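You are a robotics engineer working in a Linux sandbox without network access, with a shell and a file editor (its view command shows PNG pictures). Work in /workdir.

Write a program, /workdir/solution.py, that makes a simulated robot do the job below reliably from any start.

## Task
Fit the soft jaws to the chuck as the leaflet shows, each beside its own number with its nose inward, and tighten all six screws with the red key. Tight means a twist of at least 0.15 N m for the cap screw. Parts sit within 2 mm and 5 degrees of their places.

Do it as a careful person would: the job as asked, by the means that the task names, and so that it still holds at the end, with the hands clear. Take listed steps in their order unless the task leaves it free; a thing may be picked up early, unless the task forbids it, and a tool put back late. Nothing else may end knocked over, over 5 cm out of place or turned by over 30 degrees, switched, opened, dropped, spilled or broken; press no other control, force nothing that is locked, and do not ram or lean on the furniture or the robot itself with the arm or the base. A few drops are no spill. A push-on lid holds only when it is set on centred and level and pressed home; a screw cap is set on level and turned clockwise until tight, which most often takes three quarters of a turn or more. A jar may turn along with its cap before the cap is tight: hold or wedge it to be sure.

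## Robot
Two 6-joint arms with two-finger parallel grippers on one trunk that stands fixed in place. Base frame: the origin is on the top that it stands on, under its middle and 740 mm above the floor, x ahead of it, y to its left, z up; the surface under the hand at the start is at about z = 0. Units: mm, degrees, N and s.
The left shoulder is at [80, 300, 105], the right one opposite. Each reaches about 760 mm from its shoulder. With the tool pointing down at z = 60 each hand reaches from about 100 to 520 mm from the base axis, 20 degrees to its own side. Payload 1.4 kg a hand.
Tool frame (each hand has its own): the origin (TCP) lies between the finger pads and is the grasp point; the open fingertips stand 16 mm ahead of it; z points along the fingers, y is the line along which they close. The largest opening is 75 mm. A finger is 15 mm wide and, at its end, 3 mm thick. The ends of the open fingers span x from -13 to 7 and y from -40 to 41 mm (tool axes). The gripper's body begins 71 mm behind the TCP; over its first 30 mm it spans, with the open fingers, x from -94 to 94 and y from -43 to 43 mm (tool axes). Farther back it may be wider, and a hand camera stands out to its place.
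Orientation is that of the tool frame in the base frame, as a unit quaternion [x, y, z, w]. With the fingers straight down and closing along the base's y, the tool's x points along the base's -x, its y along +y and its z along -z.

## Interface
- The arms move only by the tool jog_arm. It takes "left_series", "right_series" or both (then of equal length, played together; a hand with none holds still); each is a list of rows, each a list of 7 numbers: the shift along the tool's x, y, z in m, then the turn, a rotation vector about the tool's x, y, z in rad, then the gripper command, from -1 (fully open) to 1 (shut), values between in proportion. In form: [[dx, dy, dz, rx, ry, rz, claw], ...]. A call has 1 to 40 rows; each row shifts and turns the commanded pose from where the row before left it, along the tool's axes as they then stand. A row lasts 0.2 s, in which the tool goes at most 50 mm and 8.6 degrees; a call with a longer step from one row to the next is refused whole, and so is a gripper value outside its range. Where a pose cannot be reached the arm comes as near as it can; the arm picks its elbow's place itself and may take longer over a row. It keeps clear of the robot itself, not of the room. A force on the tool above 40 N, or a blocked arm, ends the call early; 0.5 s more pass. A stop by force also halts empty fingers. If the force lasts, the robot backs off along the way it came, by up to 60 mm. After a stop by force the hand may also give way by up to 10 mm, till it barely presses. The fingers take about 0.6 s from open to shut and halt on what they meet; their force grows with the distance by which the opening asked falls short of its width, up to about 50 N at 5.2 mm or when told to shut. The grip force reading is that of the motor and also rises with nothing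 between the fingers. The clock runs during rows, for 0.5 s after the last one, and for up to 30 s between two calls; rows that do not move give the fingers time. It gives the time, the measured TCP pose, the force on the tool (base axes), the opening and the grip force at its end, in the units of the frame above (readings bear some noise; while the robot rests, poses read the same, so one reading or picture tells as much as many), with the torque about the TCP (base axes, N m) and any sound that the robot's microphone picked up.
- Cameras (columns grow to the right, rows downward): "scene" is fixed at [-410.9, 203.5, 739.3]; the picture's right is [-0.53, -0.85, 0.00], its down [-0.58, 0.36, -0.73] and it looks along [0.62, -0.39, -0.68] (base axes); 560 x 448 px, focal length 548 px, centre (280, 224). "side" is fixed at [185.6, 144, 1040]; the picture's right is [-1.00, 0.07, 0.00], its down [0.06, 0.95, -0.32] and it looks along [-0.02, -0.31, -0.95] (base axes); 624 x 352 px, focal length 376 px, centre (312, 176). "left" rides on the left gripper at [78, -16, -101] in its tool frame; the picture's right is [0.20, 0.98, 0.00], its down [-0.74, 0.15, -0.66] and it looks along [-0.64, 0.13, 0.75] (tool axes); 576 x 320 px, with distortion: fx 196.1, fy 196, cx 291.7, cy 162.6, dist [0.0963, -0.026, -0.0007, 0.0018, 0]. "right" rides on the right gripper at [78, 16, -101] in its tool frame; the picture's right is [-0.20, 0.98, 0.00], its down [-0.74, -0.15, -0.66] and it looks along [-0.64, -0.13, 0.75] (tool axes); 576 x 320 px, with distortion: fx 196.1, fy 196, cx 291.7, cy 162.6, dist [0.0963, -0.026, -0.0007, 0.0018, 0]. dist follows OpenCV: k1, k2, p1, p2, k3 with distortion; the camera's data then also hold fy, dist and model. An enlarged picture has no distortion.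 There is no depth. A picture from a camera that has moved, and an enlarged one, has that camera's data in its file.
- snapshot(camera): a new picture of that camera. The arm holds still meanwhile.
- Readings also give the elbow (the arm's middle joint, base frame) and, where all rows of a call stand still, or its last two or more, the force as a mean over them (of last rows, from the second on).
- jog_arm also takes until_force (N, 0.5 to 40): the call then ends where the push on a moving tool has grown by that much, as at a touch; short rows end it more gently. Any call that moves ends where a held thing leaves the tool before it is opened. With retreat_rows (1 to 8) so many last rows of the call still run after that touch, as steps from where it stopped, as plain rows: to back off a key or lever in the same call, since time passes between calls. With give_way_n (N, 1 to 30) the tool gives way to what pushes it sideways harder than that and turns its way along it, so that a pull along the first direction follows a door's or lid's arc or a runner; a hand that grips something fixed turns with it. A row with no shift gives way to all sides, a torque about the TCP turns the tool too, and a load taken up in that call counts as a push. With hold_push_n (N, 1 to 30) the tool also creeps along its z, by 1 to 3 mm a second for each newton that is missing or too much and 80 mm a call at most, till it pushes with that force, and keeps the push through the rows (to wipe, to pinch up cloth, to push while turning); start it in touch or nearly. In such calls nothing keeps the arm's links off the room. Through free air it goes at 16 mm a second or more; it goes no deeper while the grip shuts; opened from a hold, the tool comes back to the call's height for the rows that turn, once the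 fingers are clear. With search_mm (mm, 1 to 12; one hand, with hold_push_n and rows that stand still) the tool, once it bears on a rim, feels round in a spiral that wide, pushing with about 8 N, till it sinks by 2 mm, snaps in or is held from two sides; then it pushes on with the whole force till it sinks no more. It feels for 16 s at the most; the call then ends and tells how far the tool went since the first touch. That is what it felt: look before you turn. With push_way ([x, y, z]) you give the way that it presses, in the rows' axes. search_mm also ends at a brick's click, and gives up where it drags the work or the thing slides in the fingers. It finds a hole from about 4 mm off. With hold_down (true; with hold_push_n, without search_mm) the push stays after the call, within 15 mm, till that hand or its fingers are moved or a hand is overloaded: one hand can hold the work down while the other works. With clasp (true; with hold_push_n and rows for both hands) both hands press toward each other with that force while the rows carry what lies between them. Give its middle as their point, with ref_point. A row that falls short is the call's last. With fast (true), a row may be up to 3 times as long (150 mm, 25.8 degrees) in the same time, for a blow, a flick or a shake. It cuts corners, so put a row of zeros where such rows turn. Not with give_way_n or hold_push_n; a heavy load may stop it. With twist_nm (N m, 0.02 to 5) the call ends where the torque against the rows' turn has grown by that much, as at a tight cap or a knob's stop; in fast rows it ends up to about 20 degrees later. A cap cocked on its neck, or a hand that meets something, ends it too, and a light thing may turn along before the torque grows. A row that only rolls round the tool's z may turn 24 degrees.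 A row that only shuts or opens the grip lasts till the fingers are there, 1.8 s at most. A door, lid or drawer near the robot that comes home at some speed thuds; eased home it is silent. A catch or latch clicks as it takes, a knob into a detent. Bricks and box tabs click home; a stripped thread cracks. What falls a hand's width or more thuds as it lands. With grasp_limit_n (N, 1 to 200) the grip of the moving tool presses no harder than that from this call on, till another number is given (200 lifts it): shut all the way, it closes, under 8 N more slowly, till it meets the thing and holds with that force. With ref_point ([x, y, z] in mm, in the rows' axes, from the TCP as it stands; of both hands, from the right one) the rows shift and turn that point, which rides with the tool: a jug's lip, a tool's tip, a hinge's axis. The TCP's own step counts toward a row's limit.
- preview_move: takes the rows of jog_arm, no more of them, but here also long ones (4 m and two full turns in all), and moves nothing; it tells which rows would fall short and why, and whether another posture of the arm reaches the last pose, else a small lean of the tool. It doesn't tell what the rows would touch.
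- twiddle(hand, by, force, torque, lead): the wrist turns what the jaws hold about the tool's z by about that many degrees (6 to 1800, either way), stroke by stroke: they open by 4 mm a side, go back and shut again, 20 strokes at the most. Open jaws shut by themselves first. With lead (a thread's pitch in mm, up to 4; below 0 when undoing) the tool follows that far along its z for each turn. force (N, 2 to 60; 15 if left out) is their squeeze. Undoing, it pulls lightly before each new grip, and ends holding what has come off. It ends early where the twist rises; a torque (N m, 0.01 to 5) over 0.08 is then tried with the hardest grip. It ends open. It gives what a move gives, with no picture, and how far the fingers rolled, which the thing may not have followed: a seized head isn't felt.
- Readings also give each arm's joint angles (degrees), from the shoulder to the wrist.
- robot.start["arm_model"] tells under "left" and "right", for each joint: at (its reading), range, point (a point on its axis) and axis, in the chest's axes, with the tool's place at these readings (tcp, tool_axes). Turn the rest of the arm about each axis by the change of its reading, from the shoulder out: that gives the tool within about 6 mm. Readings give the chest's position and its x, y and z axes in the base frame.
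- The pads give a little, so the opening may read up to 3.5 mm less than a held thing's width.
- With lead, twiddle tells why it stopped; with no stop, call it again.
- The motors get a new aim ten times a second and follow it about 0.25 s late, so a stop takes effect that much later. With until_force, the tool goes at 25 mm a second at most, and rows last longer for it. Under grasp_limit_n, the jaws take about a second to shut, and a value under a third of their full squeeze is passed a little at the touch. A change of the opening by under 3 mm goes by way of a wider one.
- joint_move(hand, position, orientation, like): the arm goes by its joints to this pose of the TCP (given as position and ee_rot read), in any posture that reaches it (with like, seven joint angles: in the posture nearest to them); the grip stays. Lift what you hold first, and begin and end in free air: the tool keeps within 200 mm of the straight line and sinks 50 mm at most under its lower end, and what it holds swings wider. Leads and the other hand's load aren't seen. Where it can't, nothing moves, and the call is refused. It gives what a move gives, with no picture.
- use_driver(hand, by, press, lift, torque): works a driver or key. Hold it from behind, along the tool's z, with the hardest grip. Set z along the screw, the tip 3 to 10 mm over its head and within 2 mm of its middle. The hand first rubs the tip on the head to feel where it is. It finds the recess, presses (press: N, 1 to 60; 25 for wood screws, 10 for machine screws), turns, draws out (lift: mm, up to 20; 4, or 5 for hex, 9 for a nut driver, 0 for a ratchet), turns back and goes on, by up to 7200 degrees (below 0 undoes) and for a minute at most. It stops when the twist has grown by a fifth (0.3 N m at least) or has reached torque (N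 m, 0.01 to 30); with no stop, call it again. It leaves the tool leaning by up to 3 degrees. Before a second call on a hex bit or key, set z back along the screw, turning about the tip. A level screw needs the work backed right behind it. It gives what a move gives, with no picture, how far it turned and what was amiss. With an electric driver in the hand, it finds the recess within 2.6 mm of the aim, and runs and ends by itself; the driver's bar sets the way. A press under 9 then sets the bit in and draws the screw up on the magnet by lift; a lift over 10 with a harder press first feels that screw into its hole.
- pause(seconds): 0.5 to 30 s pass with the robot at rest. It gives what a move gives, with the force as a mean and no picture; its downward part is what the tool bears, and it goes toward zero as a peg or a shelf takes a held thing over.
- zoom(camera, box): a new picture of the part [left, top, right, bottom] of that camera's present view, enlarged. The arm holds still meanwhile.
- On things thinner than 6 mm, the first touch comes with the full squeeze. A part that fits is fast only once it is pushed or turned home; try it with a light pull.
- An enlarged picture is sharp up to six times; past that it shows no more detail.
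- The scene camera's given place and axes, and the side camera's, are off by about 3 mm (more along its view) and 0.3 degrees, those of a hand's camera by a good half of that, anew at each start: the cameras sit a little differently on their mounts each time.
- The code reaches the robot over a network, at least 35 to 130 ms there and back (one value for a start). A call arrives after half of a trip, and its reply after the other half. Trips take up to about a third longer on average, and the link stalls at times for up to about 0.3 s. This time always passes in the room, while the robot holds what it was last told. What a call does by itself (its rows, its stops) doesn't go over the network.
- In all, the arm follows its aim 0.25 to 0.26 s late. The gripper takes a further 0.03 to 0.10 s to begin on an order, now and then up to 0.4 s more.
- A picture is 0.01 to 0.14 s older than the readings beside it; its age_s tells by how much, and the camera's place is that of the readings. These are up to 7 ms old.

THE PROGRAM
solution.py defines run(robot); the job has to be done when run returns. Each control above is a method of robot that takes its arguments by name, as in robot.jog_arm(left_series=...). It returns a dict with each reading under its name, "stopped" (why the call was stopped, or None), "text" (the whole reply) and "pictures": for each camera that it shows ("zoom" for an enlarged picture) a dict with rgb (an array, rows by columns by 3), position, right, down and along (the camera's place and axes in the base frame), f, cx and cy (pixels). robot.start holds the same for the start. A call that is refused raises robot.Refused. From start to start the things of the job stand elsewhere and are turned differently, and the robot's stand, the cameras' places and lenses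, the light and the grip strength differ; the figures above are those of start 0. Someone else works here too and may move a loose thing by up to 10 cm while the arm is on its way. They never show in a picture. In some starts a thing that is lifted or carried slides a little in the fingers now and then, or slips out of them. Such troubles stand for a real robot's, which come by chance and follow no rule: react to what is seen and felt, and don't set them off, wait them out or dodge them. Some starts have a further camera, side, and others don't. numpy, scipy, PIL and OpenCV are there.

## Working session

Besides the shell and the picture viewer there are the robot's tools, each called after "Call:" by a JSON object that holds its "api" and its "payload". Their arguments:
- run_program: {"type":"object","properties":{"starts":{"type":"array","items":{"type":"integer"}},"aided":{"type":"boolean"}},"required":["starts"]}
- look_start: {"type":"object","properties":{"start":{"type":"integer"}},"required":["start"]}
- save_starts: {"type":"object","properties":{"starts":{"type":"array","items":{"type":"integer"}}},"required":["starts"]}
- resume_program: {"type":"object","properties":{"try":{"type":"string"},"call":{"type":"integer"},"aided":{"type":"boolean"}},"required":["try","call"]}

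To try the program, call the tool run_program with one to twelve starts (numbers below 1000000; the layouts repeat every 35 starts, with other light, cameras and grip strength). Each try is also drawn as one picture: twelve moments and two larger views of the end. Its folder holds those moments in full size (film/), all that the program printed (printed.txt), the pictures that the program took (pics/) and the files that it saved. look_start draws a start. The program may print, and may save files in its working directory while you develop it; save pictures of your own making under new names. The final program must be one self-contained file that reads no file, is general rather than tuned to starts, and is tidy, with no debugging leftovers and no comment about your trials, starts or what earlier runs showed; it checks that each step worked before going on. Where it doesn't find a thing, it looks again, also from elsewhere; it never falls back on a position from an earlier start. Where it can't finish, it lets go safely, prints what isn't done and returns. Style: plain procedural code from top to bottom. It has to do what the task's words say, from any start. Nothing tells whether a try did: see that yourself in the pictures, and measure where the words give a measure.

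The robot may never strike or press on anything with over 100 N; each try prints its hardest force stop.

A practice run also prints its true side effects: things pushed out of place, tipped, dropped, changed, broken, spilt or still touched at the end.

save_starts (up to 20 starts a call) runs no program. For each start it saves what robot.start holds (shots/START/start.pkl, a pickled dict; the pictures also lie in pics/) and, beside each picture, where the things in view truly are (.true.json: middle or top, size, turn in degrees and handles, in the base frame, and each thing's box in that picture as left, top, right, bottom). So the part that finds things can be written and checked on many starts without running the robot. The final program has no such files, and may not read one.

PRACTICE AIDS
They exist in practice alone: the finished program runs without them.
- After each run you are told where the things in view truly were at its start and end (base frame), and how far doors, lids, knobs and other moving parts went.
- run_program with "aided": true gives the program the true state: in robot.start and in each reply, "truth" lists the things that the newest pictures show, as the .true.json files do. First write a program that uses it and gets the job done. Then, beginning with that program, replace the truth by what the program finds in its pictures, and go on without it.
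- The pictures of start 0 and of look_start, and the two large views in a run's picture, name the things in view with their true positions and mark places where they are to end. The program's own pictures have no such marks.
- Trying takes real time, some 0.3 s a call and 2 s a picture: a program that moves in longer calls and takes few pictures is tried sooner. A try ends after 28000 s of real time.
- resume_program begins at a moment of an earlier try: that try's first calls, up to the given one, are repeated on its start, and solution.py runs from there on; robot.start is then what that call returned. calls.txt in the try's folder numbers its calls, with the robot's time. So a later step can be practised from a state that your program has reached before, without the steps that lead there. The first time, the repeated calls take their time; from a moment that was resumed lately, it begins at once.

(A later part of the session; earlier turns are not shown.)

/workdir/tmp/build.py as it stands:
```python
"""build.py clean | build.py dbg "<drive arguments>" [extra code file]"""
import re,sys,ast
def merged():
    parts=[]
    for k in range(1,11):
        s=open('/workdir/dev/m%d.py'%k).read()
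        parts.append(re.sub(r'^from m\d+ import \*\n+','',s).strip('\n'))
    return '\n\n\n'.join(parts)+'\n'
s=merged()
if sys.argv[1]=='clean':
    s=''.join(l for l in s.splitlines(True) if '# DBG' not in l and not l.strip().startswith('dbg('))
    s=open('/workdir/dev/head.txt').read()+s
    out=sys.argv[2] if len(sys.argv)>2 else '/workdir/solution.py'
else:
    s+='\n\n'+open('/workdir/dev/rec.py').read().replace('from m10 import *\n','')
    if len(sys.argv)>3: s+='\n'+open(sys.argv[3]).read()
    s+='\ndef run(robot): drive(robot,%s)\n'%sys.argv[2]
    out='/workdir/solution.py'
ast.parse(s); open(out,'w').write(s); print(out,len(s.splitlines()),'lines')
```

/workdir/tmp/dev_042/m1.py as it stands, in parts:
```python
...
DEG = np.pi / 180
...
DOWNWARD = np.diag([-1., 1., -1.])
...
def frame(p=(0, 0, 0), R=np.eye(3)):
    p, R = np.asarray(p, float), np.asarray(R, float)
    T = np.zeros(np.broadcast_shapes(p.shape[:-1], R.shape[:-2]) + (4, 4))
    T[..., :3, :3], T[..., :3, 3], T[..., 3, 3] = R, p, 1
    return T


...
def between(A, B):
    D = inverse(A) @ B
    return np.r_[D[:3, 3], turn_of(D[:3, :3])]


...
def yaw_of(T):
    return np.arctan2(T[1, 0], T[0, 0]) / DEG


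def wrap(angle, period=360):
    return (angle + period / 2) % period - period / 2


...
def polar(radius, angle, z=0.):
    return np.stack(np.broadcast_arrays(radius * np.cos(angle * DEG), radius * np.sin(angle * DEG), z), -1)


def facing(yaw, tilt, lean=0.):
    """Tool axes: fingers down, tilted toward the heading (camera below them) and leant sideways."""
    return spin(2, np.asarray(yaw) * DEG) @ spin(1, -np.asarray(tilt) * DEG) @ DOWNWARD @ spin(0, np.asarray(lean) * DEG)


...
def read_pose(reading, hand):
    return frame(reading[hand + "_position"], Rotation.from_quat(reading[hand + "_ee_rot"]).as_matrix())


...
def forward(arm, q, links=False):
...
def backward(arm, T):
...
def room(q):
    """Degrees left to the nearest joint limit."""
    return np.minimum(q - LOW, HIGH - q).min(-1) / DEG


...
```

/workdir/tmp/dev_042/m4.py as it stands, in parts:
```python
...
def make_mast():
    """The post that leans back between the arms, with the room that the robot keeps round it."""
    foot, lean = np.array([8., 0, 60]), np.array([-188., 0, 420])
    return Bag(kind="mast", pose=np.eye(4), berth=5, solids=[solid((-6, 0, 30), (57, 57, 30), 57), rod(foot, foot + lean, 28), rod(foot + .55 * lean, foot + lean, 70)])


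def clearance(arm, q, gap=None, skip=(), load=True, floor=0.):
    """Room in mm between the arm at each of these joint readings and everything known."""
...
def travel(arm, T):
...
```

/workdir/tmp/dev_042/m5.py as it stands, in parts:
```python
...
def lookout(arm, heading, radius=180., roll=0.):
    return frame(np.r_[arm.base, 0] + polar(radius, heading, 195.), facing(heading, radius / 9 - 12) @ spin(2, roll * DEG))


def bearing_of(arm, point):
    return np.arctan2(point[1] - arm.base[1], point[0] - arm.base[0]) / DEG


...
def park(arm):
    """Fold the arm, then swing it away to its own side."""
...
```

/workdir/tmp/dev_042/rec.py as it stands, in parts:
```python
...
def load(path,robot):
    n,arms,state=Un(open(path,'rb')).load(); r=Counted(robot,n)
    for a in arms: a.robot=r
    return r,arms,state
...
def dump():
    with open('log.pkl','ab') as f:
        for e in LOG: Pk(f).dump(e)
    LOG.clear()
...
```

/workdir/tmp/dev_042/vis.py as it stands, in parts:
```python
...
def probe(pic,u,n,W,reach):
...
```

```bash
cd /workdir/tmp; cat > e10.py <<'EOF'
def prep(arm,job):
    rng=np.random.default_rng(1); out=[]; raw=arm.robot.r
    for A,n in ((arm,500),(arm.other,400)):
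        if A is arm: travel(A,lookout(A,40,220))
        else: park(arm); travel(A,lookout(A,-40,200))
        here=read_pose(A.reading,A.hand); k=0; s=1 if A is arm else -1
        while k<n:
            if rng.random()<.6: p=np.array([rng.uniform(-60,200),s*rng.uniform(60,230),rng.uniform(20,90)])
            else: p=np.r_[A.base,0]+polar(rng.uniform(90,200),s*rng.uniform(-30,130),rng.uniform(20,90))
            if A is not arm and rng.random()<.3: p=np.array([rng.uniform(-60,150),rng.uniform(40,150),rng.uniform(20,90)])
            b=bearing_of(A,p)
            T=frame(p,facing(b+rng.uniform(-115,115),rng.choice([0,rng.uniform(-32,40),rng.uniform(-32,40)])))
            q=backward(A,T)
            if room(q)<2 or np.linalg.norm(forward(A,q)[:3,3]-p)>1: continue
            keep=A.things,A.bias,A.sag,A.lift; A.things,A.bias,A.sag,A.lift=[make_mast()],0*A.bias,0*A.sag,0
            c=clearance(A,q,gap=A.gap,floor=-100)[0]; A.things,A.bias,A.sag,A.lift=keep
            if c>45 or c<-35: continue
            mid=frame(np.r_[A.base,0]+polar(np.clip(np.linalg.norm(p[:2]-A.base),190,330),np.clip(q[0]/DEG,-65,65),130),facing(np.clip(q[0]/DEG,-65,65)+wrap(yaw_of(T@frame(R=DOWNWARD))-b)*.7,8))
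            rows=[[*(between(a,b_)*[.001,.001,.001,1,1,1]).tolist(),A.claw] for a,b_ in ((here,mid),(mid,T))]
            try: r=raw.preview_move(**{A.hand+'_series':rows})
            except raw.Refused as e: continue
            out.append((A.hand,q,A.gap,A.other.q.copy(),r['text'])); k+=1
    pickle.dump(out,open('probe.pkl','wb'))
EOF
python build.py dbg "resume='042_start106/s16',steps=0,prep=prep" e10.py
```

```text
/workdir/solution.py 2202 lines
```

Call:
{"api": "resume_program", "payload": {"try": "042_start106", "call": 423}}

```text
start 106: the program ran to its end; ended at 719 s after 903 calls; force stops 0; side effects: none; picture: runs/050_start106/film.png
truly, at the start (base frame, mm): soft jaw middle [199.0, -69.0, 15.0], turned 177.0 degrees; soft jaw middle [184.0, 120.0, 15.0], turned 107.0 degrees; soft jaw middle [295.0, 20.0, 15.0], turned 133.0 degrees; cap screw middle [439.0, -322.0, 16.0], turned -16.0 degrees; cap screw middle [370.0, -396.0, 18.0], turned -167.0 degrees; cap screw middle [433.0, -461.0, 18.0], turned 34.0 degrees; cap screw middle [426.0, -242.0, 18.0], turned -93.0 degrees; cap screw middle [520.0, -286.0, 24.0], turned 45.0 degrees; cap screw middle [646.0, -213.0, 18.0], turned -124.0 degrees; chuck leaflet middle [512.0, 200.0, 133.0], turned -40.0 degrees; t-handle hex key middle [651.0, -368.0, 65.0], turned -45.0 degrees; g clamp middle [233.0, 488.0, 13.0], turned -60.0 degrees
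truly, at the end (base frame, mm): soft jaw middle [383.0, -112.0, 77.0], turned 45.0 degrees; soft jaw middle [305.0, -133.0, 77.0], turned 165.0 degrees; soft jaw middle [362.0, -190.0, 77.0], turned -75.0 degrees; cap screw middle [284.0, -127.0, 81.0], turned -110.0 degrees; cap screw middle [368.0, -211.0, 81.0], turned -150.0 degrees; cap screw middle [380.0, -115.0, 81.0], turned 114.0 degrees; cap screw middle [361.0, -186.0, 81.0], turned -21.0 degrees; cap screw middle [398.0, -97.0, 81.0], turned 93.0 degrees; cap screw middle [309.0, -134.0, 81.0], turned -143.0 degrees; chuck leaflet middle [512.0, 200.0, 133.0], turned -40.0 degrees; g clamp middle [233.0, 488.0, 13.0], turned -60.0 degrees
Not done: 0 jaws aren't fitted, 0 screws aren't in and 6 aren't tight.
```

```bash
cd /workdir; python - <<'EOF'
import pickle,collections,re
o=pickle.load(open('/workdir/runs/050_start106/probe.pkl','rb')); print(len(o))
for k,v in collections.Counter(t[0]+' '+re.sub(r'; it does.*','',re.sub(r'by [\d.]+ mm and [\d.]+','#',t[4])) for t in o).most_common(20): print(v,k[:230])
EOF
sed -n '146,184p' runs/042_start38/dbg.txt | cut -c1-200
```

```text
900
362 right every row is in reach
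267 left every row is in reach
78 left left hand would fall short: row 2 (row 2: the arm would meet the robot's body; short # degrees; no clear posture reaches the last pose from here
58 right right hand would fall short: row 2 (row 2: the arm would meet the robot's body; short # degrees; no clear posture reaches the last pose from here
43 right right hand would fall short: row 2 (row 2: the arm would meet the robot's body; short # degrees; no clear posture reaches the last pose from here)
37 left left hand would fall short: row 2 (row 2: the arm would meet the robot's body; short # degrees; no clear posture reaches the last pose from here)
26 right right hand would fall short: row 2 (row 2: the arm would meet the robot's body; short # degrees; another posture of the arm reaches the last pose)
14 left left hand would fall short: row 2 (row 2: the arm would meet the robot's body; short # degrees; another posture of the arm reaches the last pose)
9 right right hand would fall short: row 2 (row 2: the arm would meet the other arm; short # degrees; no clear posture reaches the last pose from here
3 left left hand would fall short: row 2 (row 2: the arm would meet the other arm; short # degrees; no clear posture reaches the last pose from here
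2 right right hand would fall short: row 2 (row 2: the arm would meet the other arm; short # degrees; no clear posture reaches the last pose from here)
1 left left hand would fall short: row 2 (row 2: the arm would meet the other arm; short # degrees; another posture of the arm reaches the last pose)
== step 9 call 326 at 491 s cpu 23 sim 449
pick 1.65 [ 644.68 -485.68   -0.55] [-20.08  54.75  50.19  35.85 -14.48 -13.25] angle 40 30.0
screw? [ 644.44 -485.48   16.95] score 0.84 share 0.97 n 56 dark 0.32 tilt 1 sunk 0 [ 645.32 -485.98   18.1 ]
at grasp [-2.07  0.2  -0.85  0.11  0.04 -0.07]
grasp screw 11.9 60.0
in hand 0.75 30 [ 1.28  1.1   0.56  2.12 -0.4  -0.  ] gap 11.9
in hand 0.82 33 [ 0.5  -0.19 -0.28 -0.01  0.22 -0.  ] gap 11.9
jaw 1.95 0.94 99 [-0.88  0.5   0.1   0.09 -0.15 -0.24] yaw 1
   peck 0 [-0.15 -0.02  0.02] [-0.5  -0.79  2.68] [-1.35 -1.03 -0.34]
   peck 1 [ 0.19  0.   -0.18] [0.27 0.72 3.27] [-0.01  0.27 -1.63]
   peck 2 [ 1.32 -0.44 -0.53] [ 2.46 -0.57  3.14] [ 0.34 -0.82 -4.83]
   deeper -10.845194659080292
   release [  0.41  -0.78 -18.92]
   in hole 0.77 55 [ 0.47  0.02  0.21  0.08 -2.52  0.09] 0.95 19 [12.56  0.02  0.97] 0.056377653
== step 10 call 367 at 536 s cpu 25 sim 511
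pick 0.47 [ 624.15 -343.11    1.85] [-18.08  47.69  69.54  32.61 -53.9  -45.83] angle 25 22.0
screw? [ 616.55 -349.3    16.34] score 0.51 share 0.17 n 7 dark 0.96 tilt 0 sunk 0 [ 604.83 -357.74   17.37]
screw? [ 616.55 -349.3    16.34] score 0.76 share 0.35 n 19 dark 0.36 tilt 83 sunk 0 [ 649.23 -352.16    5.61]
screw? [ 616.55 -349.3    16.34] score 0.71 share 0.22 n 13 dark 1.00 tilt 84 sunk 0 [ 648.76 -349.79    5.39]
TROUBLE the screw isn't where it was seen
== step 11 call 373 at 553 s cpu 32 sim 526
lookout right [ 439.49 -319.77  195.  ] 3 spot_screws 28.1 of 31.9
screw? [ 623.7  -356.79   20.  ] score 0.87 share 0.72 n 39 dark 0.48 tilt 34 sunk 0 [ 618.52 -350.45   16.25]
screw? [ 623.7  -356.79   20.  ] score 0.85 share 0.55 n 31 dark 0.46 tilt 34 sunk 0 [ 617.22 -349.39   16.26]
pick 0.37 [ 625.96 -343.92    1.82] [-11.63  33.29  96.88  -0.52 -27.29 -25.72] angle 25 30.0
screw? [ 618.52 -350.45   16.25] score 0.54 share 0.30 n 12 dark 0.91 tilt 0 sunk 0 [ 610.43 -361.58   17.39]
screw? [ 618.52 -350.45   16.25] score 0.70 share 0.24 n 13 dark 0.57 tilt 84 sunk 0 [ 636.88 -332.3     5.27]
screw? [ 618.52 -350.45   16.25] score 0.69 share 0.20 n 11 dark 0.67 tilt 83 sunk 0 [ 631.58 -328.6     5.62]
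TROUBLE the screw isn't where it was seen
== step 12 call 382 at 572 s cpu 40 sim 546
lookout right [ 430.58 -384.09  195.  ] 3 spot_screws 25.3 of 30.3
screw? [ 623.39 -358.16   20.  ] score 0.83 share 0.61 n 33 dark 0.37 tilt 35 sunk 0 [ 618.68 -352.73   16.24]
screw? [ 623.39 -358.16   20.  ] score 0.72 share 0.60 n 31 dark 0.37 tilt 36 sunk 0 [ 619.39 -353.27   16.38]
pick 0.34 [ 626.13 -346.15    1.84] [-11.99  33.44  96.67  -0.43 -27.74 -25.86] angle 25 30.0
screw? [ 618.68 -352.73   16.24] score 0.63 share 0.20 n 11 dark 0.69 tilt 84 sunk 0 [ 638.5  -332.74    5.48]
screw? [ 618.68 -352.73   16.24] score 0.62 share 0.21 n 11 dark 0.53 tilt 84 sunk 0 [ 637.64 -332.73    5.39]
TROUBLE the screw isn't where it was seen
== step 13 call 391 at 593 s cpu 49 sim 567
lookout right [ 439.99 -297.55  195.  ] 3 spot_screws 26.5 of 31.3
```

```bash
cd /workdir; ls; wc -l dev/*.py; ls runs | tail -12; cat tmp/build.py
```

```text
dev
pics
runs
shots
solution.py
start0
tmp
    25 dev/ba.py
    58 dev/base.py
    37 dev/dbg.py
    38 dev/kin.py
   279 dev/m1.py
   103 dev/m10.py
   244 dev/m2.py
   173 dev/m3.py
   221 dev/m4.py
   366 dev/m5.py
   110 dev/m6.py
   258 dev/m7.py
   153 dev/m8.py
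   209 dev/m9.py
    59 dev/rec.py
   101 dev/vis.py
    82 dev/x1.py
  2516 total
042_start38
042_start70
042_start78
042_start91
043_start106
044_start106
045_start106
046_start106
047_start106
048_start106
049_start106
050_start106
"""build.py clean | build.py dbg "<drive arguments>" [extra code file]"""
import re,sys,ast
def merged():
    parts=[]
    for k in range(1,11):
        s=open('/workdir/dev/m%d.py'%k).read()
        parts.append(re.sub(r'^from m\d+ import \*\n+','',s).strip('\n'))
    return '\n\n\n'.join(parts)+'\n'
s=merged()
if sys.argv[1]=='clean':
    s=''.join(l for l in s.splitlines(True) if '# DBG' not in l and not l.strip().startswith('dbg('))
    s=open('/workdir/dev/head.txt').read()+s
    out=sys.argv[2] if len(sys.argv)>2 else '/workdir/solution.py'
else:
    s+='\n\n'+open('/workdir/dev/rec.py').read().replace('from m10 import *\n','')
    if len(sys.argv)>3: s+='\n'+open(sys.argv[3]).read()
    s+='\ndef run(robot): drive(robot,%s)\n'%sys.argv[2]
    out='/workdir/solution.py'
ast.parse(s); open(out,'w').write(s); print(out,len(s.splitlines()),'lines')
```

```bash
cd /workdir/dev; cat m1.py m4.py
```

```text
import cv2
import numpy as np
from functools import partial
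from types import SimpleNamespace as Bag
from scipy.optimize import least_squares
from scipy.spatial.transform import Rotation

# ---------------------------------------------------------------- geometry

DEG = np.pi / 180
UP = np.array([0., 0., 1.])
DOWNWARD = np.diag([-1., 1., -1.])
def dbg(*a):  # DBG
    print(*a, file=open("dbg.txt", "a"))  # DBG
D6 = np.array([1, 1, 1, DEG, DEG, DEG])  # DBG


def turn(vector):
    return cv2.Rodrigues(np.asarray(vector, float))[0]


def turn_of(R):
    return Rotation.from_matrix(R).as_rotvec()


def spin(axis, angle):
    """Rotation matrices about a coordinate axis (0, 1, 2), for any array of angles in radians."""
    angle = np.asarray(angle, float)
    i, j = (axis + 1) % 3, (axis + 2) % 3
    R = np.zeros(angle.shape + (3, 3))
    R[..., axis, axis] = 1
    R[..., i, i] = R[..., j, j] = np.cos(angle)
    R[..., j, i] = np.sin(angle)
    R[..., i, j] = -R[..., j, i]
    return R


def frame(p=(0, 0, 0), R=np.eye(3)):
    p, R = np.asarray(p, float), np.asarray(R, float)
    T = np.zeros(np.broadcast_shapes(p.shape[:-1], R.shape[:-2]) + (4, 4))
    T[..., :3, :3], T[..., :3, 3], T[..., 3, 3] = R, p, 1
    return T


def inverse(T):
    return np.linalg.inv(T)


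def apply(T, points):
    return np.asarray(points, float) @ np.swapaxes(T[..., :3, :3], -1, -2) + (T[..., None, :3, 3] if T.ndim > 2 else T[:3, 3])


def nudge(v):
    return frame(v[:3], turn(v[3:]))


def between(A, B):
    D = inverse(A) @ B
    return np.r_[D[:3, 3], turn_of(D[:3, :3])]


def shifted(T, by):
    return frame(by) @ T


def flat(x, y, z, yaw):
    return frame((x, y, z), spin(2, yaw * DEG))


def yaw_of(T):
    return np.arctan2(T[1, 0], T[0, 0]) / DEG


def wrap(angle, period=360):
    return (angle + period / 2) % period - period / 2


def unit(v):
    return v / (np.linalg.norm(v, axis=-1, keepdims=True) + 1e-12)


def polar(radius, angle, z=0.):
    return np.stack(np.broadcast_arrays(radius * np.cos(angle * DEG), radius * np.sin(angle * DEG), z), -1)


def facing(yaw, tilt, lean=0.):
    """Tool axes: fingers down, tilted toward the heading (camera below them) and leant sideways."""
    return spin(2, np.asarray(yaw) * DEG) @ spin(1, -np.asarray(tilt) * DEG) @ DOWNWARD @ spin(0, np.asarray(lean) * DEG)


def grid(*axes):
    return [a.ravel().astype(float) for a in np.meshgrid(*axes, indexing="ij")]


# ---------------------------------------------------------------- the arm

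LOW = np.array([-140, -86, 24, -86, -80, -116]) * DEG
HIGH = np.array([140, 110, 170, 86.5, 80, 116]) * DEG
SLACK = np.array([.2, .27, .33, .3, .3, .25]) * DEG
GIVE = np.array([1, 1, 1, 7., 7, 7])


class Trouble(Exception):
    """A step that can't be done as it was begun."""


def read_pose(reading, hand):
    return frame(reading[hand + "_position"], Rotation.from_quat(reading[hand + "_ee_rot"]).as_matrix())


def make_arm(robot, hand):
    """Link lengths and camera mount from the robot's own description."""
    start = robot.start
    model, picture = start["arm_model"][hand], start["pictures"][hand]
    chest = np.array(start["chest position"], float)
    point, axis = np.array(model["point"], float), unit(np.array(model["axis"], float))
    axes = Rotation.from_matrix(np.array(model["tool_axes"]).T).as_matrix()
    wrist = point[5] + axis[5] * ((point[6] - point[5]) @ axis[5])
    upper, fore = point[3] - point[1], point[4] - point[3]
    arm = Bag(robot=robot, hand=hand, base=point[0, :2], height=point[1, 2] + chest[2],
              offset=np.linalg.norm((point[1] - point[0])[:2]), upper=np.linalg.norm(upper), fore=np.linalg.norm(fore),
              crook=model["at"][3] * DEG - np.arctan2(np.cross(upper, fore) @ axis[3], upper @ fore),
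              neck=np.linalg.norm(wrist - point[4]), tcp=axes.T @ (np.array(model["tcp"]) - wrist))
    tool = frame(start[hand + "_position"], axes)
    arm.lens = {k: picture[k] for k in ("f", "cx", "cy", "dist")}
    arm.size = picture["rgb"].shape[1::-1]
    arm.stated_mount = arm.mount = inverse(tool) @ camera_pose(picture)
    arm.bias, arm.sag, arm.lift = np.zeros(6), np.zeros(6), 0.
    arm.claw, arm.held, arm.samples, arm.blocked, arm.floor = -1., None, [], [], 105.
    arm.dice = np.random.default_rng(0)
    take_reading(arm, start)
    arm.aim, arm.way = arm.q.copy(), np.zeros(6)
    return arm


def forward(arm, q, links=False):
    q = np.asarray(q, float)
    yaw = spin(2, q[..., 0])

    def link(pitch, length):
        return length * (yaw @ spin(1, pitch))[..., 2]
    pitch = q[..., 1] + q[..., 2] + q[..., 3] - np.pi
    shoulder = np.r_[arm.base, arm.height] + arm.offset * yaw[..., 0]
    elbow = shoulder + link(q[..., 1], arm.upper)
    hinge = elbow + link(q[..., 1] + q[..., 2] - arm.crook, arm.fore)
    wrist = hinge - link(pitch, arm.neck)
    neck = yaw @ spin(1, pitch) @ DOWNWARD
    R = neck @ spin(0, q[..., 4]) @ spin(2, q[..., 5])
    T = frame(wrist + R @ arm.tcp, R)
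    return (T, shoulder, elbow, hinge, wrist, neck) if links else T


def backward(arm, T):
    R = T[..., :3, :3]
    wrist = T[..., :3, 3] - R @ arm.tcp
    dx, dy = wrist[..., 0] - arm.base[0], wrist[..., 1] - arm.base[1]
    yaw = np.arctan2(dy, dx)
    M = spin(2, -yaw) @ R
    pitch = np.arctan2(-M[..., 0, 2], -M[..., 2, 2])
    r = np.hypot(dx, dy) - arm.offset + arm.neck * np.sin(pitch)
    z = wrist[..., 2] - arm.height + arm.neck * np.cos(pitch)
    bend = np.arccos(np.clip((r * r + z * z - arm.upper ** 2 - arm.fore ** 2) / (2 * arm.upper * arm.fore), -1, 1))
    shoulder = np.arctan2(r, z) - np.arctan2(arm.fore * np.sin(bend), arm.upper + arm.fore * np.cos(bend))
    elbow = bend + arm.crook
    return np.stack([yaw, shoulder, elbow, wrap(pitch + np.pi - shoulder - elbow, 2 * np.pi),
                     np.arcsin(np.clip(-M[..., 1, 2], -1, 1)), np.arctan2(M[..., 1, 0], M[..., 1, 1])], -1)


def droop(arm, q):
    """Lever of the hand's weight about each joint, in units of 100 mm."""
    T, shoulder, elbow, hinge, wrist, neck = forward(arm, q, True)
    weight = wrist + 90 * T[..., :3, 2]

    def lever(point, axis):
        return -(np.cross(axis, weight - point))[..., 2] / 100
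    zero = np.zeros(np.shape(q)[:-1])
    side = neck[..., 1]
    return np.stack([zero, lever(shoulder, side), lever(elbow, side), lever(hinge, side), lever(wrist, neck[..., 0]), zero], -1)


def true_pose(arm, q=None):
    q = arm.q if q is None else q
    return shifted(forward(arm, q + arm.bias + arm.sag * droop(arm, q)), arm.lift * UP)


def joints_for(arm, T):
    """The joint readings at which the tool truly stands at T."""
    q = backward(arm, shifted(T, -arm.lift * UP))
    return q - arm.bias - arm.sag * droop(arm, q)


def room(q):
    """Degrees left to the nearest joint limit."""
    return np.minimum(q - LOW, HIGH - q).min(-1) / DEG


def take_reading(arm, reading):
    arm.reading = reading
    arm.q = backward(arm, read_pose(reading, arm.hand))
    arm.gap = reading[arm.hand + "_finger_gap"]


def lose(arm, thing, why):
    """Forget a thing that isn't where it was, but remember where to begin looking for it."""
    arm.things[:] = [t for t in arm.things if t is not thing]
    arm.hints[thing.kind] = thing.pose[:3, 3]
    raise Trouble("the %s %s" % (thing.kind, why))


def play(arm, aims, **options):
    """Send joint aims as rows of jog_arm. Returns why it stopped, or None."""
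    path = [arm.aim]
    for q in aims:
        n = 1
        while True:
            part = path[-1] + (q - path[-1]) * np.arange(n + 1)[:, None] / n
            T = forward(arm, part)
            D = inverse(T[:-1]) @ T[1:]
            if np.linalg.norm(D[:, :3, 3], axis=1).max() < 45 and np.linalg.norm(turn_of(D[:, :3, :3]), axis=1).max() < 8.3 * DEG:
                break
            n += 1
        path += list(part[1:])
    path = np.array(path)
    T = forward(arm, path)
    D = inverse(T[:-1]) @ T[1:]
    rows = np.c_[D[:, :3, 3] / 1000, turn_of(D[:, :3, :3]), np.full(len(D), arm.claw)].tolist()
    for k in range(0, len(rows), 40):
        reading = arm.robot.jog_arm(**{arm.hand + "_series": rows[k:k + 40]}, **options)
        take_reading(arm, reading)
        stop, dropped = reading["stopped"], arm.held and arm.gap < arm.held.width - 3.5
        if "out of reach" in reading["text"]: dbg("SHORT", [l for l in reading["text"].split("\n") if "out of reach" in l])  # DBG
        if "out of reach" in reading["text"]:
            stop = "out of reach"
        if stop or dropped:
            dbg("STOP", stop, arm.gap, arm.q / DEG)
            arm.aim, arm.way = arm.q.copy(), np.zeros(6)
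        if dropped:
            thing, arm.held = arm.held, None
            thing.pose, arm.claw = true_pose(arm) @ arm.grip, -.2
            play(arm, [arm.aim] * 2)
            lose(arm, thing, "slipped from the fingers")
        if stop:
            if not options or stop == "out of reach":
                arm.blocked.append(path[min(np.argmin(np.abs(path - arm.q).max(1)) + 1, len(path) - 1)])
            return stop
    for step in np.diff(path, axis=0):
        arm.way = np.clip(arm.way + step / SLACK, -1, 1)
    arm.aim = path[-1]
    return None


def camera_pose(picture):
    axes = np.c_[picture["right"], picture["down"], picture["along"]]
    return frame(picture["position"], Rotation.from_matrix(axes).as_matrix())


def lens_pixels(arm, X):
    """Pixels, in the hand camera's plain picture, of points given in its own frame."""
    x = X[..., :2] / np.maximum(X[..., 2:], 1)
    r2 = np.minimum((x * x).sum(-1, keepdims=True), 3.5)
    k = arm.lens["dist"]
    return arm.lens["f"] * x * (1 + k[0] * r2 + k[1] * r2 * r2) + [arm.lens["cx"], arm.lens["cy"]]


def zoom_box(size, pixels, pad):
    size = np.array(size, float)
    low, high = np.clip(pixels.min(0) - pad, 0, size), np.clip(pixels.max(0) + pad, 0, size)
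    half = size / 2 * np.clip(((high - low) / size).max(), 1 / 6, 1)
    middle = np.clip((low + high) / 2, half, size - half)
    return [int(round(v)) for v in np.r_[middle - half, middle + half]]


def look(arm, points=None, pad=8, box=None):
    """An enlarged picture of the hand camera that holds these points of the room."""
    pose = true_pose(arm) @ arm.mount
    if box is None:
        box = zoom_box(arm.size, lens_pixels(arm, apply(inverse(pose), points)), pad)
    picture = arm.robot.zoom(camera=arm.hand, box=box)["pictures"]["zoom"]
    return Bag(rgb=picture["rgb"], f=picture["f"], cx=picture["cx"], cy=picture["cy"], pose=pose, q=arm.q.copy(), gap=arm.gap)
from m3 import *

# ---------------------------------------------------------------- keeping clear


def hand_beads(arm, gap):
    """Balls (x, y, z, radius) that fill the hand, in the tool's frame."""
    beads = []
    for z, back in ((15.5, -6), (11, -12), (6, -18), (0, -25), (-8, -35), (-17, -47), (-27, -60), (-38, -92)):
        r = 1.5 + (15.5 - z) * .16
        beads += [(x, s * (gap / 2 + r), z, r) for s in (-1, 1) for x in np.linspace(back + r, 6.5 - r, 3 + (back < -20) + (back < -50))]
    wide = max(43, gap / 2 + 24) - 15
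    beads += [(x, y, -61, 17) for x, y in zip(*grid(np.linspace(-82, -7, 4), np.linspace(-wide, wide, 4)))]
    beads += [(-44, 0, z, 36) for z in (-100, -135, -170)]
    eye = arm.stated_mount[:3, 3]
    return np.array(beads + [(*(eye + [7, 0, -4]), 24), (45, eye[1], -112, 16), (12, eye[1] / 2, -112, 18)])


def thing_beads(thing, pose):
    beads = []
    for T, half, _ in thing.solids:
        axis, r = np.argmax(half), np.sort(half)[1]
        along = np.linspace(r - half[axis], half[axis] - r, int(half[axis] / max(r, 5)) + 2)
        beads.append(np.c_[apply(pose @ T, along[:, None] * np.eye(3)[axis]), np.full(len(along), r)])
    return np.vstack(beads)


def distance(points, things):
    """From each point to the nearest of these things, up to 100 mm."""
    flat_points = points.reshape(-1, 3)
    nearest = np.full(len(flat_points), 100.)
    for thing in things:
        hull = corners(thing)
        near = np.nonzero(((flat_points > hull.min(0) - 100) & (flat_points < hull.max(0) + 100)).all(1))[0]
        for T, half, radius in thing.solids:
            p = np.abs(apply(inverse(thing.pose @ T), flat_points[near])) - half
            a, b = p[:, 0] + radius, p[:, 1] + radius
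            side = np.hypot(np.maximum(a, 0), np.maximum(b, 0)) + np.minimum(np.maximum(a, b), 0) - radius
            d = np.hypot(np.maximum(side, 0), np.maximum(p[:, 2], 0)) + np.minimum(np.maximum(side, p[:, 2]), 0)
            nearest[near] = np.minimum(nearest[near], d - getattr(thing, "berth", 0))
    return nearest.reshape(points.shape[:-1])


def arm_beads(arm, q):
    """Balls along the links behind the hand, in the room."""
    T, shoulder, elbow, hinge, wrist, _ = forward(arm, q + arm.bias, True)
    places = [wrist, hinge] + [hinge + (elbow - hinge) * k / 4 for k in range(1, 5)] + [(elbow + shoulder) / 2]
    return np.stack(places, -2), np.array([42, 45, 40, 40, 40, 48, 45])


def arm_as_thing(arm):
    T, shoulder, elbow, hinge, wrist, _ = forward(arm, arm.q + arm.bias, True)
    hand = (T @ frame((0, 0, -90)), np.array([100., 65, 108]), 0.)
    return Bag(kind="arm", pose=np.eye(4), berth=32, solids=[rod(np.r_[arm.base, 0], shoulder, 62), rod(shoulder, elbow, 45), rod(elbow, hinge, 45), rod(hinge, wrist, 45), hand])


def make_mast():
    """The post that leans back between the arms, with the room that the robot keeps round it."""
    foot, lean = np.array([8., 0, 60]), np.array([-188., 0, 420])
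    return Bag(kind="mast", pose=np.eye(4), berth=5, solids=[solid((-6, 0, 30), (57, 57, 30), 57), rod(foot, foot + lean, 28), rod(foot + .55 * lean, foot + lean, 70)])


def clearance(arm, q, gap=None, skip=(), load=True, floor=0.):
    """Room in mm between the arm at each of these joint readings and everything known."""
    q = np.atleast_2d(q)
    beads = hand_beads(arm, arm.gap if gap is None else gap)
    if arm.held and load:
        beads = np.vstack([beads, thing_beads(arm.held, arm.grip)])
    links, radii = arm_beads(arm, q)
    points = np.concatenate([apply(true_pose(arm, q), beads[:, :3]), links], 1)
    things = [t for t in arm.things if t is not arm.held and not any(t is s for s in skip)] + [arm_as_thing(arm.other)]
    own = np.hypot(np.linalg.norm(points[..., :2] - arm.base, axis=-1), np.maximum(points[..., 2] - 85, 0)) - 92
    own[:, len(beads):] = 200
    free = (np.minimum(np.minimum(distance(points, things), points[..., 2] - floor), own) - np.r_[beads[:, 3], radii]).min(1)
    return np.min([free] + [span(q, blocked) - 4 for blocked in arm.blocked], 0)


def rate(arm, poses, gap=None, skip=(), load=True, floor=0.):
    """For each pose, the degrees to the joints' limits and the room around the arm (-99: out of reach)."""
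    q = joints_for(arm, poses)
    spare = np.where(np.linalg.norm((true_pose(arm, q) - poses)[:, :3, 3], axis=1) < 1, room(q), -99)
    free = np.full(len(q), -99.)
    if (spare > 0).any():
        free[spare > 0] = clearance(arm, q[spare > 0], gap, skip, load, floor)
    return spare, free


def span(a, b):
    return np.abs((a - b) * [2.5, 2.5, 2, 1.2, 1, .8]).max(-1) / DEG


def way_is_free(arm, a, b, margin, ends):
    """Near its ends a way need not be roomier than they are."""
    n = int(span(a, b) / 4) + 2
    s = np.linspace(0, 1, n + 1)[1:-1]
    need = np.minimum(margin, np.minimum(ends[0] - 2 + .2 * s * span(a, b), ends[1] - 2 + .2 * (1 - s) * span(a, b)))
    return (clearance(arm, a + s[:, None] * (b - a), floor=arm.floor) >= need).all()


def route(arm, goal, margin=22):
    """Joint aims that lead from here to the goal without touching anything."""
    ends = np.array([arm.q, goal])
    free = clearance(arm, ends, floor=arm.floor)
    if way_is_free(arm, arm.q, goal, margin, free):
        return [goal]
    rng, T = arm.dice, true_pose(arm, ends)
    raised = np.concatenate([frame(rng.normal(0, 12, (40, 3)) + rng.uniform(15, 130, (40, 1)) * UP) @ t for t in T])
    mixed = ends[0] + rng.uniform(-.1, 1.1, (220, 1)) * (ends[1] - ends[0]) + rng.normal(0, [15, 20, 20, 25, 15, 20], (220, 6)) * DEG
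    nodes = np.clip(np.vstack([joints_for(arm, raised), mixed - [0, 15 * DEG, 0, 0, 0, 0]]), LOW + DEG, HIGH - DEG)
    nodes = nodes[clearance(arm, nodes, floor=arm.floor) > margin + 3]
    nodes = nodes[np.argsort(span(nodes, ends[0]) + span(nodes, ends[1]))][:110]
    outward, inward = [], []
    for node in nodes:
        leaves, arrives = (way_is_free(arm, ends[k], node, margin, (free[k], 99)) for k in (0, 1))
        if leaves and arrives:
            return [node, goal]
        for a, b in [(node, b) for b in inward[:6] if leaves] + [(a, node) for a in outward[:6] if arrives]:
            if way_is_free(arm, a, b, margin, (99, 99)):
                return [a, b, goal]
        outward, inward = outward + [node] * int(leaves), inward + [node] * int(arrives)
    if margin > 8:
        return route(arm, goal, margin / 2)
    raise Trouble("no free way for the " + arm.hand + " arm")


# ---------------------------------------------------------------- moving


def eased(start, aims, pace):
    """The way through these aims in steps of about pace degrees that begin and end gently."""
    path = np.array([start] + list(aims))
    along = np.r_[0, np.cumsum(span(path[1:], path[:-1]) + 1e-6)]
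    n = int(along[-1] / pace) + 3
    steps = np.minimum(np.minimum(np.arange(1, n + 1), np.arange(n, 0, -1)) / 2.5, 1)
    at = np.union1d(np.cumsum(steps) / steps.sum() * along[-1] * (1 - 1e-9), along[1:-1])
    return np.stack([np.interp(at, along, path[:, j]) for j in range(6)], 1)


def heed(arm, share):
    """In free air the readings show how far the arm's aim has crept from where it is thought to be."""
    arm.aim = arm.aim + share * (arm.q + arm.way * SLACK - arm.aim)


def travel(arm, T):
    goal = np.clip(joints_for(arm, T), LOW, HIGH)
    for _ in range(4):
        if not play(arm, eased(arm.aim, route(arm, goal), 9 if arm.held else 12)) and span(arm.q, goal) < 10:
            return heed(arm, .7)
        dbg("travel short", (arm.q - goal) / DEG)
        arm.aim = arm.q.copy()
    raise Trouble("the " + arm.hand + " arm is blocked")


def line(arm, A, B, step):
    """Joint readings along the straight way from A to B, about step mm or degrees apart."""
    v = between(A, B)
    n = int(np.ceil(max(np.linalg.norm(v[:3]), np.linalg.norm(v[3:]) / DEG, 1e-3) / step))
    return joints_for(arm, np.array([A @ nudge(v * k / n) for k in range(1, n + 1)]))


def levers(arm, q, point):
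    """How a point of the tool moves (mm) and turns (rad) per radian of each joint."""
    T, moved = true_pose(arm, q), true_pose(arm, q + 1e-5 * np.eye(6))
    return np.c_[apply(moved, np.array([point], float))[:, 0] - apply(T, point), turn_of(moved[:, :3, :3] @ T[:3, :3].T)].T / 1e-5


def pressing(arm, q, point):
    """The change of aim, a millimetre deep, that pushes this point of the tool straight down."""
    rise = levers(arm, q, point)[2]
    return -rise * GIVE / (rise ** 2 @ GIVE)


def with_lead(arm, path):
    """Aims that run ahead of the path by as much as the joints' friction holds them back."""
    aims, way, last = [], arm.way, arm.aim - arm.way * SLACK
    for q in path:
        way, last = np.clip(way + (q - last) / (.5 * SLACK), -1, 1), q
        aims.append(np.clip(q + way * SLACK, LOW - DEG, HIGH + DEG))
    return aims, way


def aimed_pose(arm):
    return true_pose(arm, arm.aim - arm.way * SLACK)


def follow(arm, path, **options):
    aims, way = with_lead(arm, path)
    stop = play(arm, aims, **options)
    arm.way = 0 * way if stop else way
    return stop


def glide(arm, T, step=8.):
    if follow(arm, line(arm, aimed_pose(arm), T, step)):
        raise Trouble("the " + arm.hand + " hand is held up")


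def withdraw(arm):
    """Raise the hand out of the reach of what lies on the table."""
    T = true_pose(arm)
    path = line(arm, T, shifted(T, np.clip(130 - T[2, 3], 0, 50) * UP), 8)
    if room(path[0]) > -1:
        follow(arm, path[room(path) > -1])


def settle(arm, T, point=(0, 0, 0), within=.8, tries=5):
    """Shake the joints free of their friction until this point of the tool rests where T puts it."""
    goal = joints_for(arm, T)
    for k in range(tries):
        play(arm, [goal + a * SLACK for a in (1.8, -1.6, 1.3, -1.1, .9, -.7, 0)])
        arm.way = np.zeros(6)
        miss = apply(true_pose(arm), point) - apply(T, point)
        if np.linalg.norm(miss * [1, 1, .4]) < within:
            break
        heed(arm, .7 if k == 0 else .4)
    return miss


def set_gap(arm, gap, **options):
    arm.claw = float(np.clip(1 - gap / 37.5, -1, 1))
    return play(arm, [arm.aim] * 2, **options)
```

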